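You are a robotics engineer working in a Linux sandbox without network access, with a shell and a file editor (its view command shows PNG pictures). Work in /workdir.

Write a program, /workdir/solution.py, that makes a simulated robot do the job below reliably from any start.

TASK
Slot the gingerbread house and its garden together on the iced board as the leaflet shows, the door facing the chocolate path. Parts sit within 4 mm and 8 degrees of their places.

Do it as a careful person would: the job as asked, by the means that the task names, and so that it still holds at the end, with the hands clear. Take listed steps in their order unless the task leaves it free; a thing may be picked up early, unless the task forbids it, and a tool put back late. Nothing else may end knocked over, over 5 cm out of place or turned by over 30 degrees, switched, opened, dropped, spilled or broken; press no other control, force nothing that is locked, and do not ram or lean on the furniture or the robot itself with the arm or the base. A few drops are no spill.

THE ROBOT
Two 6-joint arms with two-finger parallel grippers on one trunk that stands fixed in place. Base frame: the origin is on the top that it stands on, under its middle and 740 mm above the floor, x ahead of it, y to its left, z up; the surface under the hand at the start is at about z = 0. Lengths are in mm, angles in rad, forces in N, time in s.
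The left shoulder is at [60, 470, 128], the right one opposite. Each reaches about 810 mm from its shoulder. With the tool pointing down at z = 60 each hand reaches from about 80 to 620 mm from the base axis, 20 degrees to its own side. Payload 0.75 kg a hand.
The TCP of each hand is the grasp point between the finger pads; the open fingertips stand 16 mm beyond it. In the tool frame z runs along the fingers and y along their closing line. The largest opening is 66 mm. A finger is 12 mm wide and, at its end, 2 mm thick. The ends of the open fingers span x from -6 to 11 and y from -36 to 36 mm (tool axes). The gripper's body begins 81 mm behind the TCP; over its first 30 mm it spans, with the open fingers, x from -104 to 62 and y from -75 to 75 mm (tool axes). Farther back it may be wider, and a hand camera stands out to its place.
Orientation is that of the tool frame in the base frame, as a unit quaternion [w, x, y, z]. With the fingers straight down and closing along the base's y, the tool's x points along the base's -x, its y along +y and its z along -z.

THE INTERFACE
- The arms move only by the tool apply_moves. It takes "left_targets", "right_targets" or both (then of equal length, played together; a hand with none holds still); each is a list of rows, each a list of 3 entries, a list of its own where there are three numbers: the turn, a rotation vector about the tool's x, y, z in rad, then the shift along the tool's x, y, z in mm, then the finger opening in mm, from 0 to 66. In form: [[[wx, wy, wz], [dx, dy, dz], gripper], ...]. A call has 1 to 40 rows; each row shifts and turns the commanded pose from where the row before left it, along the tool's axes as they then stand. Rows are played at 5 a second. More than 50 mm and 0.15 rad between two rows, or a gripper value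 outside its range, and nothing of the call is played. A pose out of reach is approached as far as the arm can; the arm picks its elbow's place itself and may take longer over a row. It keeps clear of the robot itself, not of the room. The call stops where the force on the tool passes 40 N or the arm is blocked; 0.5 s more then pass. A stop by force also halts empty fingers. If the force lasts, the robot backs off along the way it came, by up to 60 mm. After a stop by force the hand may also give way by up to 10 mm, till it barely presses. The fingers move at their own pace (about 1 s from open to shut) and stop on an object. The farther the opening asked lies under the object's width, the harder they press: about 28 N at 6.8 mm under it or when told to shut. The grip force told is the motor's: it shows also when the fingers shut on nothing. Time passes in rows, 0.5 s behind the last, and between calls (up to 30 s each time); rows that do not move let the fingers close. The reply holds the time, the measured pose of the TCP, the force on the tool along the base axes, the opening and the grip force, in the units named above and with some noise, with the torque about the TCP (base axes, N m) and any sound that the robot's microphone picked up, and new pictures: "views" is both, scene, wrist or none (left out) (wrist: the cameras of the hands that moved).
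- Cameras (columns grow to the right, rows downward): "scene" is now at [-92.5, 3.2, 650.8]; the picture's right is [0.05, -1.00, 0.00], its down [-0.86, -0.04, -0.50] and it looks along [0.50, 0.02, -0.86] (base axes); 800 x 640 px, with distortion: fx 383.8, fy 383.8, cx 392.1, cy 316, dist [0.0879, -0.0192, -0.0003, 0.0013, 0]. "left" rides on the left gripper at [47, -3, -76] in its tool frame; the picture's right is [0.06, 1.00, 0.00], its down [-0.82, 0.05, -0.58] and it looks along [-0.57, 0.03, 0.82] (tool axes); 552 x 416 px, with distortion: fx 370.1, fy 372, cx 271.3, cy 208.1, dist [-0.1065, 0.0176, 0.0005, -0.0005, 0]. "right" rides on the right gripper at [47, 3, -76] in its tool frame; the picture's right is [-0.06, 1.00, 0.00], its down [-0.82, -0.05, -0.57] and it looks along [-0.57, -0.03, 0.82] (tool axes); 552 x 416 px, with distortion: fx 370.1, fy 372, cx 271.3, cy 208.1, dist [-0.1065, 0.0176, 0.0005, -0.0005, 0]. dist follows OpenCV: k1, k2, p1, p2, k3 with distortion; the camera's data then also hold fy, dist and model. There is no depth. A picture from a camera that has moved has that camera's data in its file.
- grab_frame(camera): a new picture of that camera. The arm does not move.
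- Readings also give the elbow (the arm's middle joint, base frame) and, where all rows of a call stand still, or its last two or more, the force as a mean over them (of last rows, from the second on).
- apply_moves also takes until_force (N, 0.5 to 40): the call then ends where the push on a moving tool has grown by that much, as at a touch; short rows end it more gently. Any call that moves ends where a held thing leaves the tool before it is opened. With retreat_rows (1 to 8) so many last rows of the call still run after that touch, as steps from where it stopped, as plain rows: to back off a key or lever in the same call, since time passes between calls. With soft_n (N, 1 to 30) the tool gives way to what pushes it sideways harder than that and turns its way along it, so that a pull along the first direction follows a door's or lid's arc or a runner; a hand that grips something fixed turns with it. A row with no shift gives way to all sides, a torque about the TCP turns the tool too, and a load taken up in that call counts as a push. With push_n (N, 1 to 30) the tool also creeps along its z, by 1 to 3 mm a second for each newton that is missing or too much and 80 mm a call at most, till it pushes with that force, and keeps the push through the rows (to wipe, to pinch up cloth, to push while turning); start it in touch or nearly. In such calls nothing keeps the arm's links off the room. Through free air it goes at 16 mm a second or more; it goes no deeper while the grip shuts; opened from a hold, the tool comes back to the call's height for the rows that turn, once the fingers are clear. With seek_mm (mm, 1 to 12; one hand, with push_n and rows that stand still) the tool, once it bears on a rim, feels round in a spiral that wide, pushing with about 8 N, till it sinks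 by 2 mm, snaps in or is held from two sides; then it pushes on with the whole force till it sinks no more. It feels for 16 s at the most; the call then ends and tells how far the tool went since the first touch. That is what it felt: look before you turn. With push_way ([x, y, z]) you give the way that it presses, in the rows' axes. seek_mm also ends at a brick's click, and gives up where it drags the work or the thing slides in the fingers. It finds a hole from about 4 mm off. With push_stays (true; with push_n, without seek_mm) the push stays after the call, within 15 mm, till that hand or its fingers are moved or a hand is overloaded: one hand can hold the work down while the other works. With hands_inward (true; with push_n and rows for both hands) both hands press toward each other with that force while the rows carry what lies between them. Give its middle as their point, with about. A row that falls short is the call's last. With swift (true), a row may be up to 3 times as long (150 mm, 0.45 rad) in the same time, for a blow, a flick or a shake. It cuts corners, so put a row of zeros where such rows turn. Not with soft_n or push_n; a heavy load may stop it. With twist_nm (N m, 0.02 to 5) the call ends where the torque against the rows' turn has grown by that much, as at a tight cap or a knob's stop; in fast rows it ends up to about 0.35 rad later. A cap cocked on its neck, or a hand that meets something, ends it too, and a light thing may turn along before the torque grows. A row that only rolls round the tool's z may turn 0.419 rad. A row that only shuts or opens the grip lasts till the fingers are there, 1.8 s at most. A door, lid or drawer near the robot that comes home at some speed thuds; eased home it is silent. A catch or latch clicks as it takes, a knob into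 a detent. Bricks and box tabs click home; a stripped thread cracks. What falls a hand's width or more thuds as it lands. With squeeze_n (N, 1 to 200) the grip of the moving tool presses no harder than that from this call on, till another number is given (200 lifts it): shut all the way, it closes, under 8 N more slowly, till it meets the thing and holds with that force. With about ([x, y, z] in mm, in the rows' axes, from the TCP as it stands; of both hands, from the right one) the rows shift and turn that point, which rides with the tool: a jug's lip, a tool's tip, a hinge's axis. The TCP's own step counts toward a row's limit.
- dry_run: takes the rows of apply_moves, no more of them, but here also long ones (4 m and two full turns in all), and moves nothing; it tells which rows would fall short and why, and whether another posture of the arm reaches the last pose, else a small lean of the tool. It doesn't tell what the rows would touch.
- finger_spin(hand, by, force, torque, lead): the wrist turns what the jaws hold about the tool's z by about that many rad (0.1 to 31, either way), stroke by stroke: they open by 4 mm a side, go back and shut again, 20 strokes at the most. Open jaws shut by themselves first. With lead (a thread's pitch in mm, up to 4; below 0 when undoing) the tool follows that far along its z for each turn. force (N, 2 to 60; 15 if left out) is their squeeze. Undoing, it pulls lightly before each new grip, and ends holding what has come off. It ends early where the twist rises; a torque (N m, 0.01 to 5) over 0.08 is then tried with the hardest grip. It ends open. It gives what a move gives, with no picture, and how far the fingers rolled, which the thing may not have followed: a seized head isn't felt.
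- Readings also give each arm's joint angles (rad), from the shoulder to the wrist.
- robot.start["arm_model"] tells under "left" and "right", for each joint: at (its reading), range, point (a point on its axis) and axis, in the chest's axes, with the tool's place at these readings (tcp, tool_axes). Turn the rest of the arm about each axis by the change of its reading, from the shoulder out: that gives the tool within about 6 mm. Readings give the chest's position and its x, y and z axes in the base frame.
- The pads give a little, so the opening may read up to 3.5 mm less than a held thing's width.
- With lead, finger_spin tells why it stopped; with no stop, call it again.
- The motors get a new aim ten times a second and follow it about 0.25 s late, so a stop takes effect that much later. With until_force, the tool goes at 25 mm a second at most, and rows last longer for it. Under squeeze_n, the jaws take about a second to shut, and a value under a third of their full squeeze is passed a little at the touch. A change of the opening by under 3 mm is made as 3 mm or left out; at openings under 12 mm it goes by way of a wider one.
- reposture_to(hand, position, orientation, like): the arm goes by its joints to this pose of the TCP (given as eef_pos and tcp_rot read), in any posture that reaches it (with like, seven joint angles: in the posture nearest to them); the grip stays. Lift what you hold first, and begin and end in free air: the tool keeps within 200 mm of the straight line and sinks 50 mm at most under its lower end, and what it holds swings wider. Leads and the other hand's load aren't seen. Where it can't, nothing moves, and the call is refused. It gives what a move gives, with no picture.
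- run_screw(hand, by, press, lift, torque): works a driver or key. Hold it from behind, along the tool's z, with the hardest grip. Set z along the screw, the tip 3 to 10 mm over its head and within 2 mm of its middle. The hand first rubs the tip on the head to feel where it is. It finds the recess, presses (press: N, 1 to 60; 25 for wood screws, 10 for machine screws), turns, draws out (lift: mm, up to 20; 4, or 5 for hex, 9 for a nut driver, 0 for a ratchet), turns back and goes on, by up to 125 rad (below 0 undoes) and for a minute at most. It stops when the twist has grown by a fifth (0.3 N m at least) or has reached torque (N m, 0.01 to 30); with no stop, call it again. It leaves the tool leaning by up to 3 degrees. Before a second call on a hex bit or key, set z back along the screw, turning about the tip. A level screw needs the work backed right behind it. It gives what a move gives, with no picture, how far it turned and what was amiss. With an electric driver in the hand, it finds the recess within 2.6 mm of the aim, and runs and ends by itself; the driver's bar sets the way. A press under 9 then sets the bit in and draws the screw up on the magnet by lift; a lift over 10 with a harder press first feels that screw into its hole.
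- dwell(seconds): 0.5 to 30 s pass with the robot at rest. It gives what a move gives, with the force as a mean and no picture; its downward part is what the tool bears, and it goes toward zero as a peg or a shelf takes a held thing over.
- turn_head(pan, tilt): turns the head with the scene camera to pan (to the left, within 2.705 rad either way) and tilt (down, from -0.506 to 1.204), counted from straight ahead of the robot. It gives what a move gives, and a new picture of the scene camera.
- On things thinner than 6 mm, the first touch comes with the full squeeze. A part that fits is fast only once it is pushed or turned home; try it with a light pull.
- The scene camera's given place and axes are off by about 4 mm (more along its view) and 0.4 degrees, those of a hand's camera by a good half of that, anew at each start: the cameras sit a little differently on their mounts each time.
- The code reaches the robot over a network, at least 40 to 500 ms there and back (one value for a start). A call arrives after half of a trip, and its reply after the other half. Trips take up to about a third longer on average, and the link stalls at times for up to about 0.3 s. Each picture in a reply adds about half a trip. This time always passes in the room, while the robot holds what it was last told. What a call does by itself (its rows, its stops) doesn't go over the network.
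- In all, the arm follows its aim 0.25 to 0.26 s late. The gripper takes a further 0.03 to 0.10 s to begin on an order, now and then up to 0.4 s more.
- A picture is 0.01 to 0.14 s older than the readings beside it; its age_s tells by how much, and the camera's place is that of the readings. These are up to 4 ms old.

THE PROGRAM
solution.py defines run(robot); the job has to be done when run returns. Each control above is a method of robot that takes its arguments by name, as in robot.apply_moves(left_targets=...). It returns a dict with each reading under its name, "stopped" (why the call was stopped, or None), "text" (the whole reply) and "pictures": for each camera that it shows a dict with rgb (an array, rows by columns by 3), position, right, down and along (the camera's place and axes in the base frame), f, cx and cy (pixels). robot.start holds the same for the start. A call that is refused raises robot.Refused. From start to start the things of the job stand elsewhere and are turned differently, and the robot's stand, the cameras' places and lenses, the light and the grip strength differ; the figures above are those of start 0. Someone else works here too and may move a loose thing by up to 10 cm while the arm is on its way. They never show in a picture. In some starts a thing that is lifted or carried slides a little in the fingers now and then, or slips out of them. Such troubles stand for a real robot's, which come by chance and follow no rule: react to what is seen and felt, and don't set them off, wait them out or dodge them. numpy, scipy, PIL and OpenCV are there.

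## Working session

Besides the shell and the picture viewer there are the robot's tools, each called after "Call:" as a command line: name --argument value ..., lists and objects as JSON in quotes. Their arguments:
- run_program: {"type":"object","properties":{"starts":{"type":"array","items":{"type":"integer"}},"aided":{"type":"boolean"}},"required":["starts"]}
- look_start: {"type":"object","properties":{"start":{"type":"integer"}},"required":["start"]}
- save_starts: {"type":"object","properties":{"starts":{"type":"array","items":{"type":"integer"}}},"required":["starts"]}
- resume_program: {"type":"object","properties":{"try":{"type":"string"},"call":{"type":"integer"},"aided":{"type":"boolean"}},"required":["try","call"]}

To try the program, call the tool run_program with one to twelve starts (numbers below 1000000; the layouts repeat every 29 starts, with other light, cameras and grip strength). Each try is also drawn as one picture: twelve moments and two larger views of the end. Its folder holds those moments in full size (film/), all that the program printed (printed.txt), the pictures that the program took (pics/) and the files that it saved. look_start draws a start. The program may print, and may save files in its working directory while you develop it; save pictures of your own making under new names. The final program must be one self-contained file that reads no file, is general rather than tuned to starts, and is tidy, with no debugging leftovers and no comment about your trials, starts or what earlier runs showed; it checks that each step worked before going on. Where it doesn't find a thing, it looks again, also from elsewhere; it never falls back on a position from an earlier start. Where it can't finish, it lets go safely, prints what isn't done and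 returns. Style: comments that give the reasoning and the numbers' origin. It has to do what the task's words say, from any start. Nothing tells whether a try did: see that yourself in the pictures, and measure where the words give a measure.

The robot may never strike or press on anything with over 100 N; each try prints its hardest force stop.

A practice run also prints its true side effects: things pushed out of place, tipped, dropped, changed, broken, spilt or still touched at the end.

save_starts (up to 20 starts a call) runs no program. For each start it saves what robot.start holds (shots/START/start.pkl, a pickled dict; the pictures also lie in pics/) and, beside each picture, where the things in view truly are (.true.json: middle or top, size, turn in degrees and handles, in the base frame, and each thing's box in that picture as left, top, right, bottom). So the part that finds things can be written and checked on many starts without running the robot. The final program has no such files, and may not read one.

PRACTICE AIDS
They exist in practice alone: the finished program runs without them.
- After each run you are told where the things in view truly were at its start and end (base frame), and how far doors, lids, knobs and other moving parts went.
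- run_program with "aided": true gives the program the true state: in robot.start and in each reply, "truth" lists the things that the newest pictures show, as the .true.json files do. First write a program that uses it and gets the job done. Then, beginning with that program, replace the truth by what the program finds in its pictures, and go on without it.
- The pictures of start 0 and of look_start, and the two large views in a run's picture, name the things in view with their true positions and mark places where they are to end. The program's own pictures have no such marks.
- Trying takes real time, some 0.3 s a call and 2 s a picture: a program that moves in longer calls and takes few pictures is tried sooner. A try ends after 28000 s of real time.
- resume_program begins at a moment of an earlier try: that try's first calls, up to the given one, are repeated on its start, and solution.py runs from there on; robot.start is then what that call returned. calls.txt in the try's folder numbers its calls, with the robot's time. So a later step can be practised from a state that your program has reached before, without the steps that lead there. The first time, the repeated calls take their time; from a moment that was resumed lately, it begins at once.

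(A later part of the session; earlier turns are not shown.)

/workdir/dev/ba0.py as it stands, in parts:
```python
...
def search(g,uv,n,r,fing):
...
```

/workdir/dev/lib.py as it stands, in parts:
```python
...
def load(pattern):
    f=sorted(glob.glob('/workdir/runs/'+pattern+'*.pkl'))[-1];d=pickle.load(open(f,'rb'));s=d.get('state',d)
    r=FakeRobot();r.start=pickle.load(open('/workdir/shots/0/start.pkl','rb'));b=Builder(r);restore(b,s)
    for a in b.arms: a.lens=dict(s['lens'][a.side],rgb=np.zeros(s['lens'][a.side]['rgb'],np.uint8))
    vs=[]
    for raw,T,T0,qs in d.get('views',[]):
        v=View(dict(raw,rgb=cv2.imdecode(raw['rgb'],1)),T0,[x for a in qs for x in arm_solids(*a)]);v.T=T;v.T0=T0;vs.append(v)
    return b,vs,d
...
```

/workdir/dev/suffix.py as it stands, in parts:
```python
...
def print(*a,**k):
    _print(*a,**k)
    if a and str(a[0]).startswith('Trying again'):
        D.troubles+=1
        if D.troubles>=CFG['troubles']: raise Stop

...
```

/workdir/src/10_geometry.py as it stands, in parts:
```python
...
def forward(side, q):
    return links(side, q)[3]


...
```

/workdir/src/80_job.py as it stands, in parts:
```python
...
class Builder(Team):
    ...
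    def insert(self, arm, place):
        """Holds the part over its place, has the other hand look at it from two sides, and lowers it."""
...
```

```bash
cd /workdir && cat src/60_plan.py
```

```text
# --------------------------------------------------------------------------- keeping clear

FAR = 40.0      # gaps wider than this are all alike


def post(x, y, radius, height):
    return Solid((x - radius, -height, y - radius), (x + radius, 0, y + radius), [circle(x, y, radius)]), FLAT


# The table, the trunk, and the room's wall, which stands about 130 mm to the left of the left shoulder.
FURNITURE = [(Solid((-900, -900, -300), (900, 900, 0)), np.eye(4)), post(-30, 0, 60, 700),
             (Solid((-900, 585, 0), (900, 900, 900)), np.eye(4))]
SHOULDER_ZONES = [post(x, y, 115, 450) for x, y, _ in SHOULDER.values()]       # the robot refuses a hand in there


def gaps(points, radii, solids):
    """For each set of balls, the narrowest gap to any of the solids."""
    result = np.full(len(points), FAR)
    low, high = points.min(1) - np.max(radii), points.max(1) + np.max(radii)
    for solid, T in solids:
        centre, half = T[:3, :3] @ solid.middle + T[:3, 3], np.abs(T[:3, :3]) @ solid.half
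        near = norm(np.maximum(np.maximum(low - centre, centre - high) - half, 0)) < np.maximum(result, 1e-9)
        if near.any():
            local = (points[near] - T[:3, 3]) @ T[:3, :3]
            result[near] = np.minimum(result[near], (solid.distance(local) - radii).min(1))
    return result


def clearance(side, q, opening, solids, cargo=None):
    """For each set of joint angles, how near the arm comes to anything; cargo are points in the tool's axes."""
    *frames, tool = links(side, q)
    limbs = np.concatenate([apply(frame, balls) for frame, balls in zip(frames, LINK_BALLS)], 1)
    result = gaps(limbs, LINK_RADIUS, solids + FURNITURE)
    hand = hand_at(tool, opening)
    solids, split = solids + FURNITURE + SHOULDER_ZONES, 2 * len(FINGER_BALLS)
    groups = [(hand[:, :split], HAND_BALLS[:split, 3]), (hand[:, split:], HAND_BALLS[split:, 3])]
    for points, radii in groups + ([] if cargo is None else [(apply(tool, cargo), 1.0)]):
        result = np.minimum(result, gaps(points, radii, solids))
    return result


def plan_path(side, start, goal, gap_at, margin, random):
    """A path of straight lines in joint space that keeps margin; near its ends only what they keep themselves.
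    It is the shortest way through a cloud of poses, whose lines are checked only when they are wanted."""
    ends = np.array([start, goal])
    end_gaps = gap_at(ends)

    def clear(q):
        away = norm((q[:, None] - ends) * LEVER)
        return gap_at(q) >= np.minimum(margin, (end_gaps - 1 + margin / 100 * away).min(1))

    def line_clear(a, b):
        distance, turn = extent(side, a, b)
        q = np.linspace(a, b, int((distance + 130 * turn) / 12) + 3)[1:-1]
        return clear(q[len(q) // 8::4]).all() and clear(q).all()

    if line_clear(start, goal):
        return [start, goal]
    nodes, checked = ends, {(0, 1): False}
    tools, between = forward(side, ends)[:, None], forward(side, np.linspace(start, goal, 6)[1:-1])[:, None]
    steps = np.outer([30, 70, 130, 200], Z)
    fresh = np.concatenate([shift(steps) @ tools, tools @ shift(-steps), shift(steps) @ between]).reshape(-1, 4, 4)
    fresh = solve_joints(side, fresh)
    for spread in (0.25, 0.45, 0.7):
        fresh = np.vstack([fresh, start + random.random((30, 1)) * (goal - start) + random.normal(0, spread, (30, 6))])
        fresh = np.clip(fresh, JOINT_LOW + 0.2, JOINT_HIGH - 0.05)
        nodes, fresh = np.vstack([nodes, fresh[clear(fresh)]]), fresh[:0]
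        lengths = norm((nodes[:, None] - nodes) * LEVER) + 40
        for _ in range(60):
            for (i, j), good in checked.items():
                if not good:
                    lengths[i, j] = lengths[j, i] = 0
            came_from = dijkstra(lengths, indices=1, return_predecessors=True)[1]
            if came_from[0] < 0:
                break
            chain = [0]
            while chain[-1] != 1:
                chain.append(came_from[chain[-1]])
            for line in map(tuple, np.sort(np.column_stack([chain[:-1], chain[1:]]))):
                if line not in checked:
                    checked[line] = line_clear(*nodes[list(line)])
                if not checked[line]:
                    break
            else:
                return list(nodes[chain])
    return None


def viewpoints(arm, target, solids, distances, lowest):
    """Joint angles from which the arm's camera faces target, from all round and at least lowest degrees up.
    The target lies 22 degrees off the tool's axis, in the part of the picture that the fingers leave free."""
    azimuth, elevation, distance = grid(np.arange(0, 360, 24), np.arange(lowest, 80, 16), distances).T
    rays = -(rot(Z, azimuth * DEG) @ rot(Y, -elevation * DEG))[:, :, 0]
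    eyes = pose(axes_from(rays, Z), target - rays * distance[:, None])
    q = solve_joints(arm.side, eyes[:, None] @ spin(Z, np.arange(0, 360, 45)) @ spin(Y, 22) @ shift(-arm.camera[:3, 3]))
    effort = np.where(joint_room(q) > 0.05, norm((q - arm.q) * LEVER), np.inf)
    chosen = []
    for _ in range(3):      # the handiest roll that is clear
        rows = np.flatnonzero(np.isfinite(effort).any(1))
        best = effort[rows].argmin(1)
        good = clearance(arm.side, q[rows, best], 66, solids) >= min(arm.margin + 6, FAR)
        chosen += list(q[rows, best][good])
        effort[rows, best], effort[rows[good]] = np.inf, np.inf
    return np.reshape(chosen, (-1, 6))


# --------------------------------------------------------------------------- choosing grips
# A grip is the tool's pose in the part's axes, the width pinched, how far back
# along the tool the open fingers are clear of the part, and a cost.

GRIP = np.dtype([("T", float, (4, 4)), ("width", float), ("back", float), ("cost", float)])
SPARE = 7.0         # the fingers need to open at least so much beyond the part
TILTS = np.r_[np.arange(0, 360, 15), -22.5, -11, -6, 6, 11, 22.5] - 90


def way_out(shape, grips):
    """Sets how far each grip has to back off, and tells which fit the part, both shut and on that way."""
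    radii = np.where(HAND_SLIDE.any(1), 0, HAND_BALLS[:, 3] + 4)
    free = gaps(hand_at(grips["T"], grips["width"]), radii, shape.solids) > -1
    going, points = free.copy(), hand_at(grips["T"], grips["width"] + SPARE)
    for back in range(0, 121, 6):
        if going.any():
            gap = gaps(points[going] - back * grips["T"][going, None, :3, 2], radii, shape.solids)
            grips["back"][going], free[going] = back, gap > 1.5
            going[going] = (gap > 1.5) & (gap < 11)
    return free & ~going


@functools.cache
def all_grips(kind):
    """All round each pinch, most finely from above, and either way round."""
    grips = []
    for point, line, width, cost in kind.pinches:
        frames = pose(axes_from(line, Z if abs(line[2]) < 0.5 else X), point) @ spin(X, 90)
        frames = (frames @ spin(Y, TILTS))[:, None] @ spin(Z, [0, 180])
        for T in frames.reshape(-1, 4, 4) @ shift(-PINCH):
            grips.append((T, width, 0, cost))
            # For a part that lies on the table, the fingertips may pass its middle by under 3 mm only.
            down = unit(np.cross(line, Z)) * np.sign(np.cross(line, Z) @ T[:3, 2])
            if kind.can_lie and width != 8 and down @ T[:3, 2] > 0.5:
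                beyond = ((apply(T, FINGER_TIP) - point) @ down).max()
                grips.append((shift((2.7 - beyond) * down) @ T, width, 0, cost + 0.5))
    grips = np.array(grips, GRIP)
    grips = grips[way_out(kind.shape, grips)]
    grips["cost"] += grips["back"] / 100
    return grips


def reach_cost(side, kind, P, grips, slack=0.0):
    """The joint angles for holding a part at P by the grips, and a cost: for joints near their
    limits and for the twist that the part's weight puts on the pinch. Out of reach it is infinite."""
    tool = P @ grips["T"]
    q = solve_joints(side, tool)
    room = joint_room(q) + slack
    arm = apply(P, kind.shape.middle()) - apply(tool, PINCH)
    twisting = np.abs((np.cross(arm, Z) * tool[..., :3, 1]).sum(-1)) * kind.heft / 20
    return q, np.where(room > 0, 0.12 / (np.abs(room) + 0.05) + twisting, np.inf)


def dock_cost(side, kind, P, lift, grips, solids, slack=0.0):
    """The cost of each grip for taking up or setting down a part at P: the open hand
    must be able to come and go along its own axis, and the shut one along lift."""
    q, cost = reach_cost(side, kind, P, grips, slack)
    tool, gap = shift(3 * kind.lies(P) * Z) @ P @ grips["T"], np.full(len(grips), FAR)     # fingertips may touch the ground
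    for back, up in ((0, 0), (1, 0), (0, 1), (0.5, 0), (0, 0.5)):
        good = np.flatnonzero(np.isfinite(cost))
        if not len(good):
            break
        there = solve_joints(side, shift(up * lift) @ tool[good] @ shift(np.outer(-back * grips["back"][good], Z)))
        width = grips["width"][good]
        gap[good] = np.minimum(gap[good], clearance(side, there, width + (0 if up else SPARE), solids))
        fine = (joint_room(there) > -slack) & (np.abs(there - q[good]).max(1) < 0.9) & (gap[good] > 1 - 15 * slack)
        cost[good[~fine]] = np.inf
    return cost + 6 / (np.clip(gap, 0, 20) + 1)


# --------------------------------------------------------------------------- choosing routes
# Biscuit does not bear the squeeze of two hands at once. So where no single grip takes a part
# to its place, it stops over in a free slot of the board or on the table and is taken anew.

HOVER = 18.0        # how far over its first touch a part is held to be looked at
STOPOVER = 3.0      # what that costs: as much as a very tight grip
Route = collections.namedtuple("Route", "cost side grip target")        # the whole cost, and the first leg
NO_ROUTE = Route(np.inf, None, None, None)


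def lift_of(part):
    """The straight move that frees a part from where it rests."""
    return 28 * Z if part.place is None else (part.place.depth + HOVER) * part.T[:3, 2]


def place_costs(side, kind, goal, place, grips, solids, slack=0.0):
    """For each way round that the part can sit, the cost of each grip there."""
    return np.array([dock_cost(side, kind, goal @ turn, (place.depth + HOVER) * place.up(goal), grips, solids, slack)
                     for turn in kind.turns])


def flat_stops(room, part, firsts, lasts):
    """A few places on open table, or for a roof panel also on the board, that
    are in reach of the first grips, of the last ones, or of both."""
    kind, middle, board = part.kind, part.shape.middle(), room.board.solids()
    solids = solids_of(room.things(part, room.board)) + FURNITURE[1:] + SHOULDER_ZONES
    spots = grid(np.arange(100, 560, 25), np.arange(-360, 361, 30), [0])
    if part.name == "roof panel":
        spots[(np.abs(apply(inverse(room.board.T), spots)[:, :2]) < (125, 95)).all(1), 2] = BOARD_TOP
    spots = spots[gaps(spots[:, None] + 20 * Z, 0, solids) > 25]
    frames = (shift(spots)[:, None] @ spin(Z, np.arange(0, 360, 30))).reshape(-1, 4, 4)
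    rests = (np.array(kind.stable)[:, None] @ kind.turns @ shift(-middle)).reshape(-1, 4, 4)
    rests[:, 2, 3] -= apply(rests, part.shape.skin)[..., 2].min(1)

    def hope(rest, poses, side, grips):
        grips = grips[gaps(hand_at(rest @ grips["T"], grips["width"]), HAND_BALLS[:, 3], FURNITURE[:1]) > -1]
        grips = grips[np.argsort(grips["cost"])[:8]]
        return (reach_cost(side, kind, poses[:, None], grips)[1] + grips["cost"]).min(1, initial=99)

    poses, hopes = [], []
    for rest in rests:
        points = apply(frames @ rest, part.shape.skin[::1 + len(part.shape.skin) // 40])
        free = np.minimum(gaps(points, 0, solids), gaps(points, 0, board) + frames[:, 2, 3] * FAR)
        poses.append(frames[free > 10] @ rest)
        hopes.append([np.min([hope(rest, poses[-1], *option) for option in end.items()], 0) + 30 / free[free > 10]
                      for end in (firsts, lasts)])
    poses, (first, last), chosen = np.concatenate(poses), np.hstack(hopes), set()
    for cost, count in ((first + last, 6), (first, 3), (last, 3)):
        order = np.argsort(cost)[:min(300, (cost < 99).sum())]
        chosen.update(order[unlike(poses[order], part.shape, 45, count)])
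    return [Place(part.name, inverse(room.board.T) @ poses[k], 4, middle, flat=True) for k in chosen]


def find_route(room, part, place, aside=False):
    """The cheapest Route to the place; with aside, the cheapest that first lays the part on the table.
    A grip that has the part already is judged more leniently, so that a little play does not overturn the plan."""
    kind, solids, holder = part.kind, solids_of(room.things(part)), part.holder()
    grips = all_grips(kind)

    def docking(target, more=()):
        goal = target.goal(room.board)
        return np.array([place_costs(side, kind, goal, target, grips, solids + solids_of(more)).min(0) for side in SHOULDER])

    def first_leg(target, dock, onward):
        if holder:
            cost = place_costs(holder.side, kind, target.goal(room.board), target, holder.held_by(), solids, 0.06).min()
            return Route(cost + onward, holder.side, holder.grip, target)
        arm, index = np.unravel_index((leaving + dock).argmin(), dock.shape)
        return Route((leaving + dock).min() + onward, list(SHOULDER)[arm], grips[index], target)

    def feasible(costs):
        options = {side: grips.copy() for side in SHOULDER}
        for side, cost in zip(SHOULDER, costs):
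            options[side]["cost"] = cost
        return {side: option[np.isfinite(option["cost"])] for side, option in options.items()}

    arriving = docking(place, room.forerunners(place) if aside else ())
    if holder:
        firsts = {holder.side: holder.held_by()}
    else:
        leaving = np.array([dock_cost(side, kind, part.T, lift_of(part), grips, solids) for side in SHOULDER]) + grips["cost"]
        firsts = feasible(leaving)
    routes, stops, docks = [NO_ROUTE] + [first_leg(place, arriving, 0)] * (not aside), [], []
    # Stopovers are sought only while the best route costs more than any through them would.
    for flat, enough in ((False, 99 if holder else 6), (True, 99 if holder else 7 + 3 * (part.name not in LOOSE))):
        if min(route.cost for route in routes) < enough or not any(map(len, firsts.values())):
            break
        stops += flat_stops(room, part, firsts, feasible(arriving + grips["cost"])) if flat else room.free_slots(part)
        docks += [docking(stop) for stop in stops[len(docks):]]
        if stops:
            # A biscuit that stands on its edge may topple, so that costs twice.
            fees = np.array([STOPOVER * (1 + (stop.flat and part.name not in LOOSE)) for stop in stops])
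            legs = (np.array(docks)[:, None] + docks + grips["cost"]).min((2, 3))
            onward = fees + (docks + arriving + grips["cost"]).min((1, 2))
            for _ in range(2):
                onward = np.minimum(onward, fees + (legs + onward).min(1))
            routes += [first_leg(stop, dock, min(cost, 50) if aside else cost)
                       for stop, dock, cost in zip(stops, docks, onward) if stop.flat or not aside]
    return min(routes, key=lambda route: route.cost)
def find_drag(room, part):
    """The side, the tool's first pose and the stroke by which a lying part is best drawn into the open, or None.
    One that is propped up comes down flat within the first 30 mm. What trails 30 mm behind the fingertips
    needs room as well, and every 12 mm of the stroke cost as much as one of room."""
    skin, spot = apply(part.T, part.shape.skin), apply(part.T, part.kind.spot)
    flat = np.r_[spot[:2], max(skin[:, 2].min(), 0) + 7]
    touch = np.r_[spot[:2], skin[norm(skin[:, :2] - spot[:2]) < 7, 2].max() - 2]
    walls = solids_of(thing for thing in room.things(part) if apply(thing.T, thing.shape.skin)[:, 2].max() > flat[2])
    lengths = np.arange(0, 221, 10)
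    strokes = (rot(Z, np.arange(0, 360, 3) * DEG) @ X)[:, None] * lengths[:, None]
    free = gaps((flat + strokes).reshape(-1, 1, 3), 0, walls + FURNITURE[1:] + SHOULDER_ZONES).reshape(strokes.shape[:2])
    passable = np.logical_and.accumulate(free > np.minimum(free[0, 0] - 1.5 + lengths / 4, 13), 1)
    merit = np.where(passable & (lengths >= 30), free + np.roll(free, 3, 1) - lengths / 12, -np.inf)
    roll, azimuth, lean = grid(np.arange(0, 360, 45), np.arange(0, 360, 45), [0, 12, 24]).T
    tools = shift(touch) @ spin(Z, azimuth) @ spin(Y, 180 - lean) @ spin(Z, roll) @ shift(-FINGER_TIP.mean(0))
    solids, options = solids_of(room.things(part)), []
    for row in np.arange(0, 120, 10) + merit.max(1).reshape(-1, 10).argmax(1):      # the best of every 30 degrees
        stroke = strokes[row, merit[row].argmax()]
        moves = np.linspace(0, stroke, int(norm(stroke) / 25) + 2)
        moves += np.outer(np.minimum(norm(moves) / 30, 1), flat - touch)
        course = np.concatenate([shift(np.vstack([moves, stroke + 50 * Z]))[:, None] @ tools, [tools @ shift(-50 * Z)]])
        for side in SHOULDER if np.isfinite(merit[row].max()) else ():
            q = solve_joints(side, course)
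            good = np.flatnonzero((joint_room(q) > 0.1).all(0) & (np.ptp(q, axis=0) < 1.2).all(1))
            if len(good):
                gap = clearance(side, q[:, good].reshape(-1, 6), 0, solids).reshape(len(q), -1).min(0)
                worth = np.where(gap > 0, merit[row].max() + 4 * gap - lean[good] / 3, -np.inf)
                options.append((worth.max(), side, tools[good[worth.argmax()]], stroke))
    worth, *plan = max(options, key=lambda option: option[0], default=[-np.inf])
    return plan if np.isfinite(worth) else None
```

```bash
cd /workdir && grep -v '^$' runs/073_start65/printed.txt | awk '$1+0>=425' | grep -v -E "pin |fitting|overview|find |identify" | cut -c1-200 | head -120; tail -3 runs/073_start65/calls.txt | cut -c1-200
```

```text
 430  983 2041s   measured 0.94/42 0.94/150 board 0.99/108 0.99/190 off goal [-0.2  0.5 -1. ] [ 0.6 -0.  -0.4] miss 1.2 0.7 cams 0.5 0.3
 431  985 2045s  route roof panel right 6.1 [50.  0. 20.] w20 z[-0.4  0.7 -0.5] b30  2s
 431  985 2045s  route roof panel right 2.3 [50.  0. 20.] w20 z[ 0.   0.7 -0.7] b30  0s
 431  985 2045s  TAKE right roof panel [50.  0. 20.] w20 z[ 0.   0.7 -0.7] b30
 452 1025 2063s   GRASP right w20.0 in 5: from 21.6 to 18.7/7
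 460 1035 2070s  INSERT right roof panel [  0.8  35.  142.4]
 470 1069 2097s   measured 0.54/229 0.57/384 0.77/375 board 0.00/3 0.78/46 0.90/23 off goal [20.3 -5.2 17. ] [-1.4  0.2  0.7] miss 26.5 1.4 cams 4.4 1.5 1.1
 490 1103 2124s   measured 0.24/218 0.72/471 board 0.00/0 0.94/58 off goal [-2.9 -3.3 -1.3] [-0.8 -0.1  0.2] miss 5.3 1.0 cams 2.1 0.6
 493 1110 2133s   measured 0.23/222 0.72/471 board 0.00/0 0.96/56 off goal [-2.9 -3.5 -1.2] [-0.7  0.2 -0.2] miss 5.6 0.8 cams 1.3 0.3
 507 1136 2152s   measured 0.24/208 0.57/379 0.75/380 board 0.00/0 0.79/53 0.96/54 off goal [18.1 -0.9 26. ] [-0.6 -0.1  0.2] miss 31.7 0.6 cams 0.6 1.4 0.7
 529 1171 2181s   measured 0.21/220 0.71/472 board 0.00/0 0.95/63 off goal [-2.8 -2.8 -0.7] [-1.4 -0.6  0.6] miss 4.5 1.9 cams 2.2 0.3
 532 1178 2190s   measured 0.24/227 0.72/471 board 0.00/0 0.97/55 off goal [-2.8 -3.3 -0.2] [-1.4 -0.5  0.4] miss 5.0 1.8 cams 1.2 0.4
 546 1206 2217s   measured 0.25/213 0.59/386 0.77/375 board 0.00/0 0.81/53 0.96/52 off goal [17.1 -0.1 25.7] [-1.  -0.6  1.2] miss 31.1 1.7 cams 1.0 1.3 0.8
 564 1236 2244s   measured 0.23/234 0.72/474 board 0.00/0 0.96/63 off goal [-2.  -3.4 -0. ] [-1.4  1.2  0.1] miss 4.4 2.0 cams 1.1 0.3
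 567 1242 2247s   open right from 18.7/7 to 36.7/0
 577 1255 2256s   measured 0.65/315 0.74/529 board 1.00/6 0.96/65 off goal [-0.7  1.9  0.3] [ 0.1  0.  -0.8] miss 1.1 0.1 cams 1.9 0.6
 578 1258 2259s  route roof panel right 1.9 [50.  0. 17.] w20 z[ 0.  0. -1.] b30  1s
 578 1258 2259s  TAKE right roof panel [50.  0. 17.] w20 z[ 0.  0. -1.] b30
 619 1328 2289s   GRASP right w20.0 in 25: from 21.2 to 18.7/7
 626 1336 2294s  INSERT right roof panel [ -0.8  35.  142.4]
 633 1362 2313s   measured 0.58/188 0.71/424 0.73/425 board 0.00/1 0.94/71 0.92/72 off goal [-21.   -6.8  23. ] [-1.1  0.6  1.1] miss 32.1 1.4 cams 6.9 0.7 1.5
 645 1378 2325s   slide right 29 in 8, short 8.8, aside 1.0 f [-0.6, 17.1, 3.1]
 648 1384 2333s   measured 0.10/172 0.72/416 board 0.99/10 0.96/79 off goal [-7.6  0.6  8.7] [-0.4  0.5 -0.5] miss 11.2 1.5 cams 0.5 0.6
 655 1394 2344s   slide right 11 in 7, short 10.2, aside 1.3 f [0.3, 14.4, 1.8]
 658 1400 2354s   measured 0.09/179 0.72/416 board 0.98/9 0.96/79 off goal [-8.5  1.2  7.8] [-0.8 -0.3 -0.7] miss 10.7 2.0 cams 0.8 0.6
 671 1426 2381s   measured 0.22/180 0.70/424 0.75/430 board 0.81/17 0.97/72 0.95/77 off goal [-18.8   0.9  20. ] [ 0.1  1.3 -1.7] miss 27.1 3.2 cams 1.2 0.5 0.6
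 683 1445 2393s   slide right 28 in 9, short 10.2, aside 0.6 f [0.6, 17.0, 1.9]
 686 1452 2406s   measured 0.10/174 0.72/414 board 0.99/11 0.96/80 off goal [-7.4  0.2  9.2] [-0.7  0.6  0. ] miss 11.4 1.5 cams 0.7 0.5
 690 1460 2414s   slide right 12 in 4, short 9.2, aside 2.4 f [-6.4, -8.0, 4.4]
 693 1467 2426s   measured 0.16/167 0.71/422 board 0.99/11 0.94/77 off goal [-10.   1.   7.] [-0.2  0.8 -0.6] miss 11.2 1.9 cams 0.6 0.5
 705 1490 2446s   measured 0.22/183 0.69/431 0.76/435 board 0.99/18 0.97/68 0.93/76 off goal [-18.3  -0.7  19.7] [ 0.5  2.7 -1.8] miss 26.8 4.1 cams 0.9 0.5 0.6
 717 1506 2456s   slide right 26 in 9, short 10.3, aside 1.0 f [-0.1, 13.8, 2.0]
 720 1513 2465s   measured 0.11/177 0.72/412 board 0.99/11 0.97/77 off goal [-8.1  2.2  8.7] [-0.4  0.3  0. ] miss 11.3 1.3 cams 0.3 0.6
 729 1526 2477s   slide right 12 in 9, short 8.9, aside 2.5 f [-1.1, 15.3, 3.2]
 732 1531 2484s   measured 0.17/165 0.70/422 board 0.98/11 0.95/78 off goal [-9.7  1.8  7.4] [ 0.   0.2 -0.5] miss 11.3 1.5 cams 0.4 0.4
 744 1549 2501s   measured 0.18/179 0.69/423 0.75/376 board 0.99/15 0.93/70 0.94/32 off goal [-19.    3.5  21.3] [ 0.4  0.8 -1. ] miss 27.9 2.2 cams 0.4 1.0 1.3
 747 1556 2505s  RECOVER
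 755 1580 2532s   in hand False [ 0.  -0.2  0.5] [0.1 0.1 0. ]
 755 1580 2532s   LAY DOWN right
 787 1630 2564s    slide right 119 in 30, short 1.9, aside 0.8 f [1.3, -0.4, 23.7]
 787 1630 2564s    LOSE roof panel
 790 1635 2567s    open right from 19.4/8 to 66.1/0
 797 1657 2582s  route roof panel right 1.9 [50.  0. 17.] w20 z[ 0.  0. -1.] b30  1s
 797 1657 2582s  TAKE right roof panel [50.  0. 17.] w20 z[ 0.  0. -1.] b30
 819 1693 2601s   GRASP right w20.0 in 5: from 21.4 to 19.1/6
 827 1703 2608s  INSERT right roof panel [ -0.8  35.  142.4]
 833 1722 2624s   measured 0.60/184 0.63/424 0.76/395 board 0.69/10 0.90/73 0.90/49 off goal [-22.8  -3.   21.7] [-0.8  0.1  0. ] miss 31.0 1.1 cams 4.3 1.4 1.4
 853 1754 2650s   measured 0.20/171 0.77/403 board 0.44/3 0.94/85 off goal [ 1.4 -4.3 -2.3] [-1.2  1.5 -0.4] miss 7.0 2.3 cams 1.1 0.8
 856 1760 2656s   measured 0.20/171 0.76/403 board 0.55/3 0.95/84 off goal [ 1.5 -4.1 -1.8] [-1.   1.6 -0.4] miss 6.7 2.3 cams 1.1 0.5
 869 1780 2673s   measured 0.19/178 0.72/419 0.77/419 board 0.75/16 0.96/67 0.95/77 off goal [-16.   -3.8  23.8] [-0.2  2.2 -0.2] miss 29.0 2.7 cams 0.6 0.5 0.9
 884 1801 2690s   slide right 31 in 12, short 7.3, aside 0.2 f [-1.4, 12.2, 2.4]
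 887 1807 2698s   measured 0.08/177 0.74/414 board 0.99/8 0.97/81 off goal [-6.7 -1.   6.1] [-0.6 -0.5 -0. ] miss 8.2 1.4 cams 1.2 0.5
 890 1811 2703s   slide right 9 in 3, short 9.7, aside 2.5 f [-0.2, 16.6, 2.3]
 893 1816 2710s   measured 0.13/175 0.73/422 board 0.99/9 0.96/79 off goal [-8.   3.   7.2] [-0.5  0.4 -0.4] miss 10.1 1.5 cams 1.1 0.6
 904 1836 2730s   measured 0.15/179 0.73/429 0.58/280 board 0.99/15 0.87/74 0.93/87 off goal [-19.1   3.9  22.3] [ 0.8  1.3 -1.2] miss 29.0 2.3 cams 1.0 2.3 0.5
 918 1857 2746s   slide right 29 in 8, short 10.8, aside 0.8 f [0.5, 14.5, 1.4]
 921 1864 2756s   measured 0.14/166 0.73/415 board 0.99/9 0.97/80 off goal [-8.9  0.4  6.4] [-1.3  0.1  0.7] miss 10.2 1.4 cams 0.9 0.6
 929 1874 2766s   slide right 10 in 8, short 7.8, aside 1.4 f [-2.1, 7.6, 5.6]
 932 1880 2774s   measured 0.12/180 0.74/417 board 0.98/9 0.96/80 off goal [-7.7  1.7  7. ] [-1.3  0.4  0.9] miss 9.4 1.4 cams 0.8 0.5
 945 1899 2794s   measured 0.18/184 0.72/432 0.77/431 board 0.92/13 0.96/71 0.95/78 off goal [-16.6   1.9  22.8] [-1.5  1.3 -0.1] miss 27.8 2.3 cams 1.0 0.5 0.8
 949 1905 2797s  RECOVER
 957 1925 2815s   in hand False [-0.   0.1  0.7] [0.1 0.  0. ]
 957 1925 2815s   LAY DOWN right
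 988 1971 2845s    slide right 119 in 29, short 2.2, aside 1.5 f [2.7, -2.1, 22.1]
 988 1971 2845s    LOSE roof panel
 991 1976 2848s    open right from 19.1/7 to 66.1/0
 998 1997 2861s  route roof panel right 1.9 [50.  0. 17.] w20 z[ 0.  0. -1.] b30  0s
 998 1997 2861s  TAKE right roof panel [50.  0. 17.] w20 z[ 0.  0. -1.] b30
1003 2009 2867s   LOSE roof panel
1004 2011 2868s  finished
1002 2008.1 s apply_moves
1003 2009.2 s apply_moves
1004 2011.1 s turn_head
```

```bash
cd /workdir && cat src/10_geometry.py src/25_hand.py
```

```text
import collections
import contextlib
import copy
import functools
import itertools

import cv2
import numpy as np
from scipy.optimize import least_squares
from scipy.sparse.csgraph import dijkstra
from scipy.spatial.transform import Rotation

X, Y, Z = np.eye(3)
DEG = np.pi / 180


class Trouble(Exception):
    """A step did not work; the caller looks again and plans anew."""


class NoWay(Trouble):
    """No path was found, and nothing has moved."""


# --------------------------------------------------------------------------- geometry
# Poses are 4 x 4 matrices. Most helpers also take whole stacks of them.

def rot(axis, angle=1.0):
    v = np.asarray(axis, float) * np.asarray(angle, float)[..., None]
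    return Rotation.from_rotvec(v.reshape(-1, 3)).as_matrix().reshape(v.shape + (3,))


def pose(rotation=np.eye(3), position=(0, 0, 0)):
    T = np.zeros(np.broadcast_shapes(np.shape(rotation)[:-2], np.shape(position)[:-1]) + (4, 4))
    T[..., :3, :3], T[..., :3, 3], T[..., 3, 3] = rotation, position, 1
    return T


def shift(position):
    return pose(position=position)


def spin(axis, degrees):
    return pose(rot(axis, np.multiply(degrees, DEG)))


def level(x, y, z=0, yaw=0):
    """An upright pose; yaw is in degrees."""
    return shift((x, y, z)) @ spin(Z, yaw)


def flattened(T):
    """The pose set level on the table."""
    return level(T[0, 3], T[1, 3], 0, np.arctan2(T[1, 0], T[0, 0]) / DEG)


def twist(step):
    """The pose for a shift step[:3] and a rotation vector step[3:]."""
    return pose(rot(step[..., 3:]), step[..., :3])


def inverse(T):
    R = np.swapaxes(T[..., :3, :3], -1, -2)
    return pose(R, -(R @ T[..., :3, 3:])[..., 0])


def apply(T, points):
    moved = np.atleast_2d(points) @ np.swapaxes(T[..., :3, :3], -1, -2) + T[..., None, :3, 3]
    return moved if np.ndim(points) > 1 else moved[..., 0, :]


def norm(v):
    return np.linalg.norm(v, axis=-1)


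def unit(v):
    return v / (norm(v)[..., None] + 1e-12)


def turn_of(T):
    return Rotation.from_matrix(T[..., :3, :3]).as_rotvec()


def axes_from(z, x):
    """The orientation with its z along z and its x toward x."""
    z = unit(np.asarray(z, float))
    y = unit(np.cross(z, x))
    return np.stack(np.broadcast_arrays(np.cross(y, z), y, z), -1)


def grid(*ranges):
    return np.stack(np.meshgrid(*ranges, indexing="ij"), -1).reshape(-1, len(ranges)).astype(float)


# --------------------------------------------------------------------------- kinematics
# The figures are those of robot.start["arm_model"]. Joint angles are kept in the right
# arm's sense for both arms: waist, shoulder, elbow, forearm roll, wrist pitch, wrist roll.

SHOULDER = {"left": np.array([60., 470, 128]), "right": np.array([60., -470, 128])}
JOINT_SIGN = {"left": np.array([-1, 1, 1, -1, 1, -1]), "right": np.ones(6)}
UPPER_ARM, FOREARM, HAND = np.array([59.55, 0, 300]), 300., 200.
# Well inside the joints' ranges, and away from a straight elbow (0.2)
# and a straight wrist (0), where the robot's own solver would differ.
JOINT_LOW = np.array([-1.9, -0.8, 0.5, -2.85, 0.3, -2.9])
JOINT_HIGH = np.array([1.9, 1.1, 2.75, 2.85, 2.14, 2.9])


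def links(side, q):
    """The frames of the upper arm, the forearm, the wrist and the tool, each with z along the link."""
    q = np.moveaxis(q, -1, 0)
    upper = pose(rot(Z, q[0]) @ rot(Y, q[1]), SHOULDER[side])
    fore = upper @ pose(rot(Y, q[2]) @ rot(Z, q[3]), UPPER_ARM)
    wrist = fore @ pose(rot(Y, q[4]), FOREARM * Z)
    return upper, fore, wrist, wrist @ pose(rot(Z, q[5]), HAND * Z)


def forward(side, q):
    return links(side, q)[3]


def jacobian(side, q):
    upper, fore, wrist, tool = links(side, q)
    axes = np.array([Z, upper[:3, 1], upper[:3, 1], fore[:3, 2], wrist[:3, 1], tool[:3, 2]])
    points = np.array([frame[:3, 3] for frame in (upper, upper, fore, wrist, wrist, wrist)])
    return np.vstack([np.cross(axes, tool[:3, 3] - points).T, axes.T])


def solve_joints(side, T):
    """The elbow-up joint angles for a tool pose; for one that is too far the elbow comes out straight."""
    d = T[..., :3, 3] - HAND * T[..., :3, 2] - SHOULDER[side]
    upper, crook = norm(UPPER_ARM), np.arctan2(UPPER_ARM[0], UPPER_ARM[2])
    bend = np.arccos(np.clip((norm(d) ** 2 - upper ** 2 - FOREARM ** 2) / (2 * upper * FOREARM), -1, 1))
    waist, elbow = np.arctan2(d[..., 1], d[..., 0]), bend + crook
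    shoulder = (np.arctan2(norm(d[..., :2]), d[..., 2]) - crook
                - np.arctan2(FOREARM * np.sin(bend), upper + FOREARM * np.cos(bend)))
    M = rot(Y, -shoulder - elbow) @ rot(Z, -waist) @ T[..., :3, :3]
    return np.stack([waist, shoulder, elbow, np.arctan2(M[..., 1, 2], M[..., 0, 2]),
                     np.arccos(np.clip(M[..., 2, 2], -1, 1)), np.arctan2(M[..., 2, 1], -M[..., 2, 0])], -1)


def joint_room(q):
    """How far the tightest joint is from its limit; below 0 out of reach."""
    return np.minimum(q - JOINT_LOW, JOINT_HIGH - q).min(-1)


def read_tool(reply, side):
    w, x, y, z = reply[side + "_tcp_rot"]
    return pose(Rotation.from_quat([x, y, z, w]).as_matrix(), reply[side + "_eef_pos"])


def read_joints(reply, side):
    """The motors' angles. Each reading is rounded, so angles and tool pose are blended by their steps."""
    q = np.delete(reply[side + "_joint angles"], 2) * JOINT_SIGN[side]
    told, T = read_tool(reply, side), forward(side, q)
    weight = 1 / np.repeat([0.06, 0.0006, 0.0008], [3, 3, 6])
    gap = np.r_[told[:3, 3] - T[:3, 3], turn_of(told @ inverse(T)), np.zeros(6)]
    rows = np.vstack([jacobian(side, q), np.eye(6)])
    return q + np.linalg.lstsq(rows * weight[:, None], gap * weight, rcond=None)[0]


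# --------------------------------------------------------------------------- the robot's body
# Rows of z, x from, x to, y from, y to in the tool's axes, from the task's figures and from
# pictures that each hand took of the other. A finger's y counts from its inner face.

FINGER = [(16, 0, 10.5, 0, 2), (0, -6, 14, 0, 8.7), (-48, -30, 30, 0, 28), (-81, -30, 30, 0, 28)]
PALM = [[(-76, -30, 30, -75, 75), (-105, -30, 30, -75, 75)],        # the fingers' rail
        [(-77, 44, 62, -22, 22), (-100, 30, 66, -22, 22)],          # the camera
        [(-95, -100, -30, -22, 22), (-142, -118, -30, -22, 22)],    # the block opposite
        [(-105, -42, 30, -35, 35), (-165, -42, 30, -35, 35)]]       # the motor
PINCH = np.array([5.0, 0, 9])       # the fingers' faces meet at a slight angle, so they hold near their tips
FINGER_TIP = np.array([(0, 0, 16), (10.5, 0, 16)])
LINK_RADIUS = 48.0


def loft(rows):
    """The solid for such rows, and balls (x, y, z, radius) on its skin: fine at the fingertips, coarser behind."""
    z, x0, x1, y0, y1 = np.array(rows, float)[::-1].T
    front, side = (np.column_stack([np.r_[b, a[::-1]], np.r_[z, z[::-1]]]) for a, b in ((x0, x1), (y0, y1)))
    solid = Solid((x0.min(), y0.min(), z[0]), (x1.max(), y1.max(), z[-1]), [front], [side])
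    balls, height = [], z[-1]
    while True:
        spacing = min(3.5 + 0.12 * (16 - height), 16)
        a, b, c, d = (np.interp(height, z, v) for v in (x0, x1, y0, y1))
        layer = grid(np.linspace(a, b, round((b - a) / spacing + 0.4) + 1),
                     np.linspace(c, d, round((d - c) / spacing + 0.4) + 1), [height], [0.4 * (spacing - 3.5)])
        rim = np.isin(layer[:, 0], (a, b)) | np.isin(layer[:, 1], (c, d))
        balls.append(layer[rim | (height == z[-1])])
        if height == z[0]:
            return solid, np.vstack(balls)
        height = max(height - spacing, z[0])


FINGER_SOLID, FINGER_BALLS = loft(FINGER)
PALM_SOLIDS, PALM_BALLS = zip(*map(loft, PALM))
# The palm is known less well than the fingers, so its balls are 4 mm fatter.
HAND_BALLS = np.vstack([FINGER_BALLS, FINGER_BALLS * (1, -1, 1, 1), np.vstack(PALM_BALLS) + (0, 0, 0, 4)])
HAND_SLIDE = np.outer(np.repeat([0.5, -0.5, 0], [len(FINGER_BALLS)] * 2 + [sum(map(len, PALM_BALLS))]), Y)
LINK_SOLIDS = [Solid((-40, -45, -30), (100, 45, 340)), Solid((-42, -45, -35), (42, 45, 335)),
               Solid((-42, -45, -35), (42, 45, 50))]
LINK_BALLS = [np.linspace(UPPER_ARM / 2, UPPER_ARM, 4), np.linspace(0 * Z, FOREARM * Z, 8)[1:], np.array([35 * Z])]


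def hand_solids(tool, opening):
    fingers = [(FINGER_SOLID, tool @ np.diag([1., sense, 1, 1]) @ shift(opening / 2 * Y)) for sense in (1, -1)]
    return fingers + [(solid, tool) for solid in PALM_SOLIDS]


def hand_at(T, opening):
    """The middles of the hand's balls for each of these tool poses and openings."""
    return (HAND_BALLS[:, :3] + np.multiply.outer(opening, HAND_SLIDE)) @ np.swapaxes(T[:, :3, :3], 1, 2) + T[:, None, :3, 3]


def arm_solids(side, q, opening):
    *frames, tool = links(side, q)
    return list(zip(LINK_SOLIDS, frames)) + hand_solids(tool, opening)
```

```bash
cd /workdir && cp solution.py tmp/solution_073.py && printf 'def run(robot):\n    pass\n' > solution.py
```

```text
(no output)
```

Call:
resume_program --try "073_start65" --call 760

```text
start 65: the program ran to its end; ended at 1597 s after 0 calls; force stops 0; side effects: gb roof is still touched; picture: runs/074_start65/film.png
truly, at the start (base frame, mm): iced house board middle [315.0, -4.0, 13.0], turned -1.0 degrees; gingerbread side wall middle [313.0, 364.0, 54.0], turned -98.0 degrees; door gable middle [363.0, 357.0, 67.0], turned -98.0 degrees; gingerbread roof panel middle [265.0, -325.0, 32.0], turned 0.0 degrees; biscuit tree middle [397.0, 231.0, 56.0], turned -98.0 degrees; biscuit fence middle [415.0, -197.0, 33.0], turned -90.0 degrees; lollipop middle [310.0, -169.0, 45.0], turned -90.0 degrees; gingerbread side wall middle [264.0, 370.0, 54.0], turned -98.0 degrees; window gable middle [412.0, 350.0, 67.0], turned -98.0 degrees; gingerbread roof panel middle [385.0, -325.0, 32.0], turned 0.0 degrees; biscuit tree middle [347.0, 238.0, 56.0], turned -98.0 degrees; biscuit fence middle [365.0, -197.0, 33.0], turned -90.0 degrees; lollipop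 middle [268.0, -135.0, 11.0], turned -119.0 degrees; gingerbread chimney middle [483.0, -150.0, 19.0], turned 9.0 degrees; gingerbread man middle [298.0, 245.0, 54.0], turned -98.0 degrees; biscuit snowman middle [248.0, 251.0, 54.0], turned -98.0 degrees
truly, at the end (base frame, mm): iced house board middle [315.0, -4.0, 13.0], turned -1.0 degrees; gingerbread side wall middle [272.0, 32.0, 60.0], turned -91.0 degrees; door gable middle [316.0, -8.0, 85.0], turned 179.0 degrees; gingerbread roof panel middle [115.0, -212.0, 114.0], turned 178.0 degrees; biscuit tree middle [397.0, 231.0, 56.0], turned -98.0 degrees; biscuit fence middle [414.0, -230.0, 33.0], turned -92.0 degrees; lollipop middle [310.0, -198.0, 45.0], turned -92.0 degrees; gingerbread side wall middle [362.0, 31.0, 60.0], turned 89.0 degrees; window gable middle [317.0, 72.0, 85.0], turned -1.0 degrees; gingerbread roof panel middle [363.0, 32.0, 127.0], turned -1.0 degrees; biscuit tree middle [347.0, 238.0, 56.0], turned -98.0 degrees; biscuit fence middle [363.0, -229.0, 33.0], turned -92.0 degrees; lollipop middle [268.0, -136.0, 10.0], turned -115.0 degrees; gingerbread chimney middle [483.0, -150.0, 19.0], turned 9.0 degrees; gingerbread man middle [298.0, 245.0, 54.0], turned -98.0 degrees; biscuit snowman middle [248.0, 251.0, 54.0], turned -98.0 degrees
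```

Call:
resume_program --try "073_start65" --call 786

```text
start 65: the program ran to its end; ended at 1629 s after 0 calls; force stops 0; side effects: gb roof broken; gb roof is still touched; picture: runs/075_start65/film.png
truly, at the start (base frame, mm): iced house board middle [315.0, -4.0, 13.0], turned -1.0 degrees; gingerbread side wall middle [313.0, 364.0, 54.0], turned -98.0 degrees; door gable middle [363.0, 357.0, 67.0], turned -98.0 degrees; gingerbread roof panel middle [265.0, -325.0, 32.0], turned 0.0 degrees; biscuit tree middle [397.0, 231.0, 56.0], turned -98.0 degrees; biscuit fence middle [415.0, -197.0, 33.0], turned -90.0 degrees; lollipop middle [310.0, -169.0, 45.0], turned -90.0 degrees; gingerbread side wall middle [264.0, 370.0, 54.0], turned -98.0 degrees; window gable middle [412.0, 350.0, 67.0], turned -98.0 degrees; gingerbread roof panel middle [385.0, -325.0, 32.0], turned 0.0 degrees; biscuit tree middle [347.0, 238.0, 56.0], turned -98.0 degrees; biscuit fence middle [365.0, -197.0, 33.0], turned -90.0 degrees; lollipop middle [268.0, -135.0, 11.0], turned -119.0 degrees; gingerbread chimney middle [483.0, -150.0, 19.0], turned 9.0 degrees; gingerbread man middle [298.0, 245.0, 54.0], turned -98.0 degrees; biscuit snowman middle [248.0, 251.0, 54.0], turned -98.0 degrees
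truly, at the end (base frame, mm): iced house board middle [315.0, -4.0, 13.0], turned -1.0 degrees; gingerbread side wall middle [272.0, 32.0, 60.0], turned -91.0 degrees; door gable middle [316.0, -8.0, 85.0], turned 179.0 degrees; gingerbread roof panel middle [114.0, -211.0, 12.0], turned 177.0 degrees; biscuit tree middle [397.0, 231.0, 56.0], turned -98.0 degrees; biscuit fence middle [414.0, -230.0, 33.0], turned -92.0 degrees; lollipop middle [310.0, -198.0, 45.0], turned -92.0 degrees; gingerbread side wall middle [362.0, 31.0, 60.0], turned 89.0 degrees; window gable middle [317.0, 72.0, 85.0], turned -1.0 degrees; gingerbread roof panel middle [363.0, 32.0, 127.0], turned -1.0 degrees; biscuit tree middle [347.0, 238.0, 56.0], turned -98.0 degrees; biscuit fence middle [363.0, -229.0, 33.0], turned -92.0 degrees; lollipop middle [268.0, -136.0, 10.0], turned -115.0 degrees; gingerbread chimney middle [483.0, -150.0, 19.0], turned 9.0 degrees; gingerbread man middle [298.0, 245.0, 54.0], turned -98.0 degrees; biscuit snowman middle [248.0, 251.0, 54.0], turned -98.0 degrees
```

```bash
cd /workdir && cat > tmp/a.py <<'E'
import pickle,numpy as np
np.set_printoptions(suppress=True,linewidth=220,precision=1)
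import sys; sys.path.insert(0,'/workdir/dev')
from lib import *
C=pickle.load(open('runs/073_start65/calls.pkl','rb'))
for c in C:
    if 770<=c[0]<=790 or 980<=c[0]<=990: print(c[0],c[1],c[2],forward(c[1],c[3])[:3,3],forward(c[1],c[5]+c[3]-c[4])[:3,3],c[6],c[7],c[8])
E
./py tmp/a.py
```

```text
770 right call [ 110.28 -209.89   76.03] [ 109.95 -209.8    81.21] 18.7 [-0.4, 0.7, 3.8] 6.5
771 right call [ 110.09 -209.58   70.93] [ 109.93 -209.71   76.4 ] 18.7 [1.1, 0.5, 4.2] 6.2
772 right call [ 109.62 -210.25   66.01] [ 109.13 -209.68   70.97] 18.7 [0.2, 1.0, 4.8] 6.6
773 right call [ 110.23 -210.72   60.82] [ 109.82 -210.06   65.92] 18.7 [-0.2, 1.2, 4.3] 5.9
774 right call [ 109.78 -210.66   55.51] [ 110.63 -210.15   60.98] 18.7 [1.0, 0.5, 4.0] 6.4
775 right call [ 109.33 -209.75   50.56] [ 109.05 -209.63   55.87] 18.7 [0.2, 1.5, 3.4] 6.4
776 right call [ 109.68 -210.31   45.28] [ 109.71 -209.56   50.69] 18.7 [0.5, 1.6, 4.1] 6.9
777 right call [ 110.16 -210.59   40.39] [ 110.58 -209.86   45.73] 18.7 [-0.3, 1.0, 3.7] 6.2
778 right call [ 110.07 -210.38   36.07] [ 110.69 -209.78   40.57] 18.7 [1.3, 1.3, 4.0] 6.3
779 right call [ 110.12 -209.51   32.18] [ 109.04 -209.31   35.64] 18.7 [0.3, 0.7, 4.5] 6.2
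780 right call [ 109.84 -209.6    28.23] [ 109.92 -209.39   31.05] 18.7 [-0.5, 0.5, 4.3] 6.6
781 right call [ 110.34 -209.42   25.64] [ 109.75 -209.63   27.69] 18.7 [0.2, 1.7, 4.4] 6.3
782 right call [ 110.16 -209.4    24.53] [ 110.55 -209.98   25.03] 18.7 [0.1, -8.2, 1.0] 6.5
783 right call [ 110.18 -208.81   23.76] [ 110.   -205.68   26.42] 18.9 [1.3, 1.8, 11.6] 6.8
784 right call [ 110.23 -209.11   22.98] [ 109.54 -210.11   21.73] 19.1 [2.1, 0.8, 15.5] 7.3
785 right call [ 110.08 -209.38   22.56] [ 109.34 -210.63   20.48] 19.4 [1.1, 1.1, 21.8] 7.6
786 right call [ 109.98 -209.26   22.28] [ 109.36 -211.05   19.22] 19.4 [-0.9, 1.3, 21.6] 7.4
787 right call [ 109.94 -209.27   21.96] [ 109.21 -211.35   18.18] 19.4 [1.3, -0.4, 23.7] 7.9
788 right call [ 109.93 -209.28   22.42] [ 109.02 -211.68   17.22] 19.3 [-1.4, -3.7, 8.9] 7.5
789 right call [ 109.84 -209.12   22.76] [ 110.66 -205.49   27.04] 66.1 [0.1, -0.9, 0.0] 0.0
790 right call [ 109.83 -208.92   22.86] [ 110.66 -205.49   27.04] 66.1 [-0.9, 0.5, -0.5] 0.0
980 right call [ 109.79 -210.38   37.81] [ 108.5  -209.8    42.29] 18.7 [0.5, 1.2, 3.8] 6.6
981 right call [ 110.09 -210.62   32.54] [ 109.6  -210.03   37.01] 18.7 [-1.1, 1.4, 3.6] 5.8
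982 right call [ 109.99 -209.75   28.94] [ 109.54 -209.9    32.09] 18.7 [-1.0, 1.0, 4.5] 6.8
983 right call [ 110.3  -210.04   26.85] [ 109.93 -209.74   27.76] 18.7 [-1.1, 1.7, 4.1] 6.6
984 right call [ 110.51 -210.42   25.32] [ 109.65 -209.8    25.14] 18.7 [2.1, 1.7, 5.0] 6.4
985 right call [ 109.9  -210.64   23.03] [ 108.52 -209.61   23.4 ] 18.7 [0.3, -1.3, 8.3] 6.4
986 right call [ 109.72 -210.25   22.62] [ 108.29 -209.46   21.86] 18.9 [-1.9, -9.2, 21.2] 7.0
987 right call [ 110.51 -208.75   22.27] [ 110.33 -205.97   21.66] 19.1 [-0.3, 1.2, 18.1] 7.0
988 right call [ 110.48 -208.71   22.27] [ 109.33 -209.79   18.78] 19.1 [2.7, -2.1, 22.1] 7.0
989 right call [ 109.84 -208.77   22.75] [ 108.09 -210.17   17.79] 18.9 [-3.2, -4.2, -1.5] 6.8
990 right call [ 110.64 -208.8    23.08] [ 111.21 -204.92   27.37] 66.1 [-0.4, -4.3, -1.9] 0.1
```

```bash
cd /workdir && cat > dev/fz.py <<'E'
import pickle,numpy as np,sys,glob,re
from lib import *
np.set_printoptions(suppress=True,linewidth=220,precision=0)
thr=float(sys.argv[2])
for d in sorted(glob.glob('runs/%s*'%sys.argv[1])):
    try: C=pickle.load(open(d+'/calls.pkl','rb'))
    except Exception: continue
    ev=[(int(l.split()[0]),' '.join(l.split()[3:6])) for l in open(d+'/printed.txt') if re.search('TAKE|INSERT|LAY|DRAG|SHOVE|RECOV|INSPECT',l) and l.split()[0].isdigit()]
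    out=[];last=-9
    for i,c in enumerate(C):
        if c[7][2]>thr:
            if c[0]-last>3: out.append([c[0],[e for n,e in ev if n<=c[0]][-1:],i,i])
            out[-1][3]=i;last=c[0]
    print(d)
    for n,e,i,j in out:
        seg=[c for c in C[max(i-5,0):j+2] if c[1]==C[i][1]]
        print('  ',n,*e,'z',' '.join('%.1f'%forward(c[1],c[3])[2,3] for c in seg[-12:]),'| fz',' '.join('%.0f'%c[7][2] for c in seg[-12:]))
E
./py dev/fz.py 073 17 | cut -c1-200 | head -90
```

```text
runs/073_start59
runs/073_start60
runs/073_start61
runs/073_start65
   785 LAY DOWN right z 28.2 25.6 24.5 23.8 23.0 22.6 22.3 22.0 22.4 | fz 4 4 1 12 16 22 22 24 9
   986 LAY DOWN right z 32.5 28.9 26.9 25.3 23.0 22.6 22.3 22.3 22.7 | fz 4 4 4 5 8 21 18 22 -2
runs/073_start66
   1120 INSERT right lollipop z 30.8 26.7 23.9 19.7 18.9 18.7 18.6 18.6 18.7 | fz 4 5 4 3 6 18 19 20 -2
   1145 INSERT right lollipop z 27.1 24.4 19.9 18.8 18.8 18.7 18.6 18.8 | fz 5 4 5 10 15 19 20 -0
   1170 INSERT right lollipop z 26.7 23.2 19.3 18.7 18.7 18.7 18.6 18.7 | fz 4 5 5 12 14 18 21 0
   1195 INSERT right lollipop z 24.2 19.9 18.7 18.7 18.7 18.7 18.8 | fz 5 5 13 12 15 17 -2
   1217 INSERT right lollipop z 25.8 23.8 19.3 18.8 18.8 18.7 18.8 | fz 5 4 5 12 16 20 -2
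runs/073_start67
runs/073_start69
runs/073_start73
runs/073_start80
runs/073_start83
runs/073_start85
```

```bash
cd /workdir && ./py dev/fz.py 073 11 | cut -c1-170 | head -100
```

```text
runs/073_start59
   288 INSERT left wall z 120.1 115.7 111.7 111.1 108.5 100.2 102.0 | fz -4 0 2 3 1 14 2
   448 INSERT left window z 167.8 161.7 151.4 142.3 136.2 133.4 133.4 | fz 3 1 4 4 4 12 5
runs/073_start60
   1366 TAKE right lollipop z 18.6 16.1 15.0 14.9 14.8 14.8 14.8 | fz 3 4 6 6 9 12 0
   1522 TAKE right lollipop z 26.8 21.5 18.9 18.1 16.4 16.4 16.3 | fz 4 1 -0 2 -1 13 5
runs/073_start61
   974 INSERT left tree z 105.8 104.3 101.9 101.0 100.1 98.3 99.3 | fz 5 -3 4 3 3 14 -5
runs/073_start65
   724 INSERT right roof z 146.3 146.2 145.1 143.2 144.2 | fz 0 2 4 12 2
   783 LAY DOWN right z 36.1 32.2 28.2 25.6 24.5 23.8 23.0 22.6 22.3 22.0 22.4 | fz 4 4 4 4 1 12 16 22 22 24 9
   986 LAY DOWN right z 32.5 28.9 26.9 25.3 23.0 22.6 22.3 22.3 22.7 | fz 4 4 4 5 8 21 18 22 -2
runs/073_start66
   1120 INSERT right lollipop z 30.8 26.7 23.9 19.7 18.9 18.7 18.6 18.6 18.7 | fz 4 5 4 3 6 18 19 20 -2
   1144 INSERT right lollipop z 30.9 27.1 24.4 19.9 18.8 18.8 18.7 18.6 18.8 | fz 5 5 4 5 10 15 19 20 -0
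   1168 INSERT right lollipop z 33.8 30.1 26.7 23.2 19.3 18.7 18.7 18.7 18.6 18.7 | fz -1 5 4 5 5 12 14 18 21 0
   1192 INSERT right lollipop z 34.9 31.0 27.1 24.2 19.9 18.7 18.7 18.7 18.7 18.8 | fz 0 6 5 5 5 13 12 15 17 -2
   1215 INSERT right lollipop z 32.9 29.1 25.8 23.8 19.3 18.8 18.8 18.7 18.8 | fz -2 1 5 4 5 12 16 20 -2
   1239 INSERT right lollipop z 30.4 26.4 24.0 20.1 18.7 18.7 18.7 18.7 18.8 | fz 4 5 5 6 9 12 15 17 -2
runs/073_start67
runs/073_start69
runs/073_start73
runs/073_start80
runs/073_start83
   856 INSERT left snowman z 125.4 121.5 117.2 112.9 111.2 110.9 110.4 | fz 0 5 4 5 10 13 8
runs/073_start85
   84 SHOVE [ 332.1 z 28.5 29.8 30.5 30.6 30.7 29.3 29.5 | fz -2 -0 1 11 3 14 -0
   1583 INSERT right fence z 63.2 62.3 61.8 60.7 59.9 57.6 56.3 56.2 | fz 0 1 1 3 1 13 12 8
```

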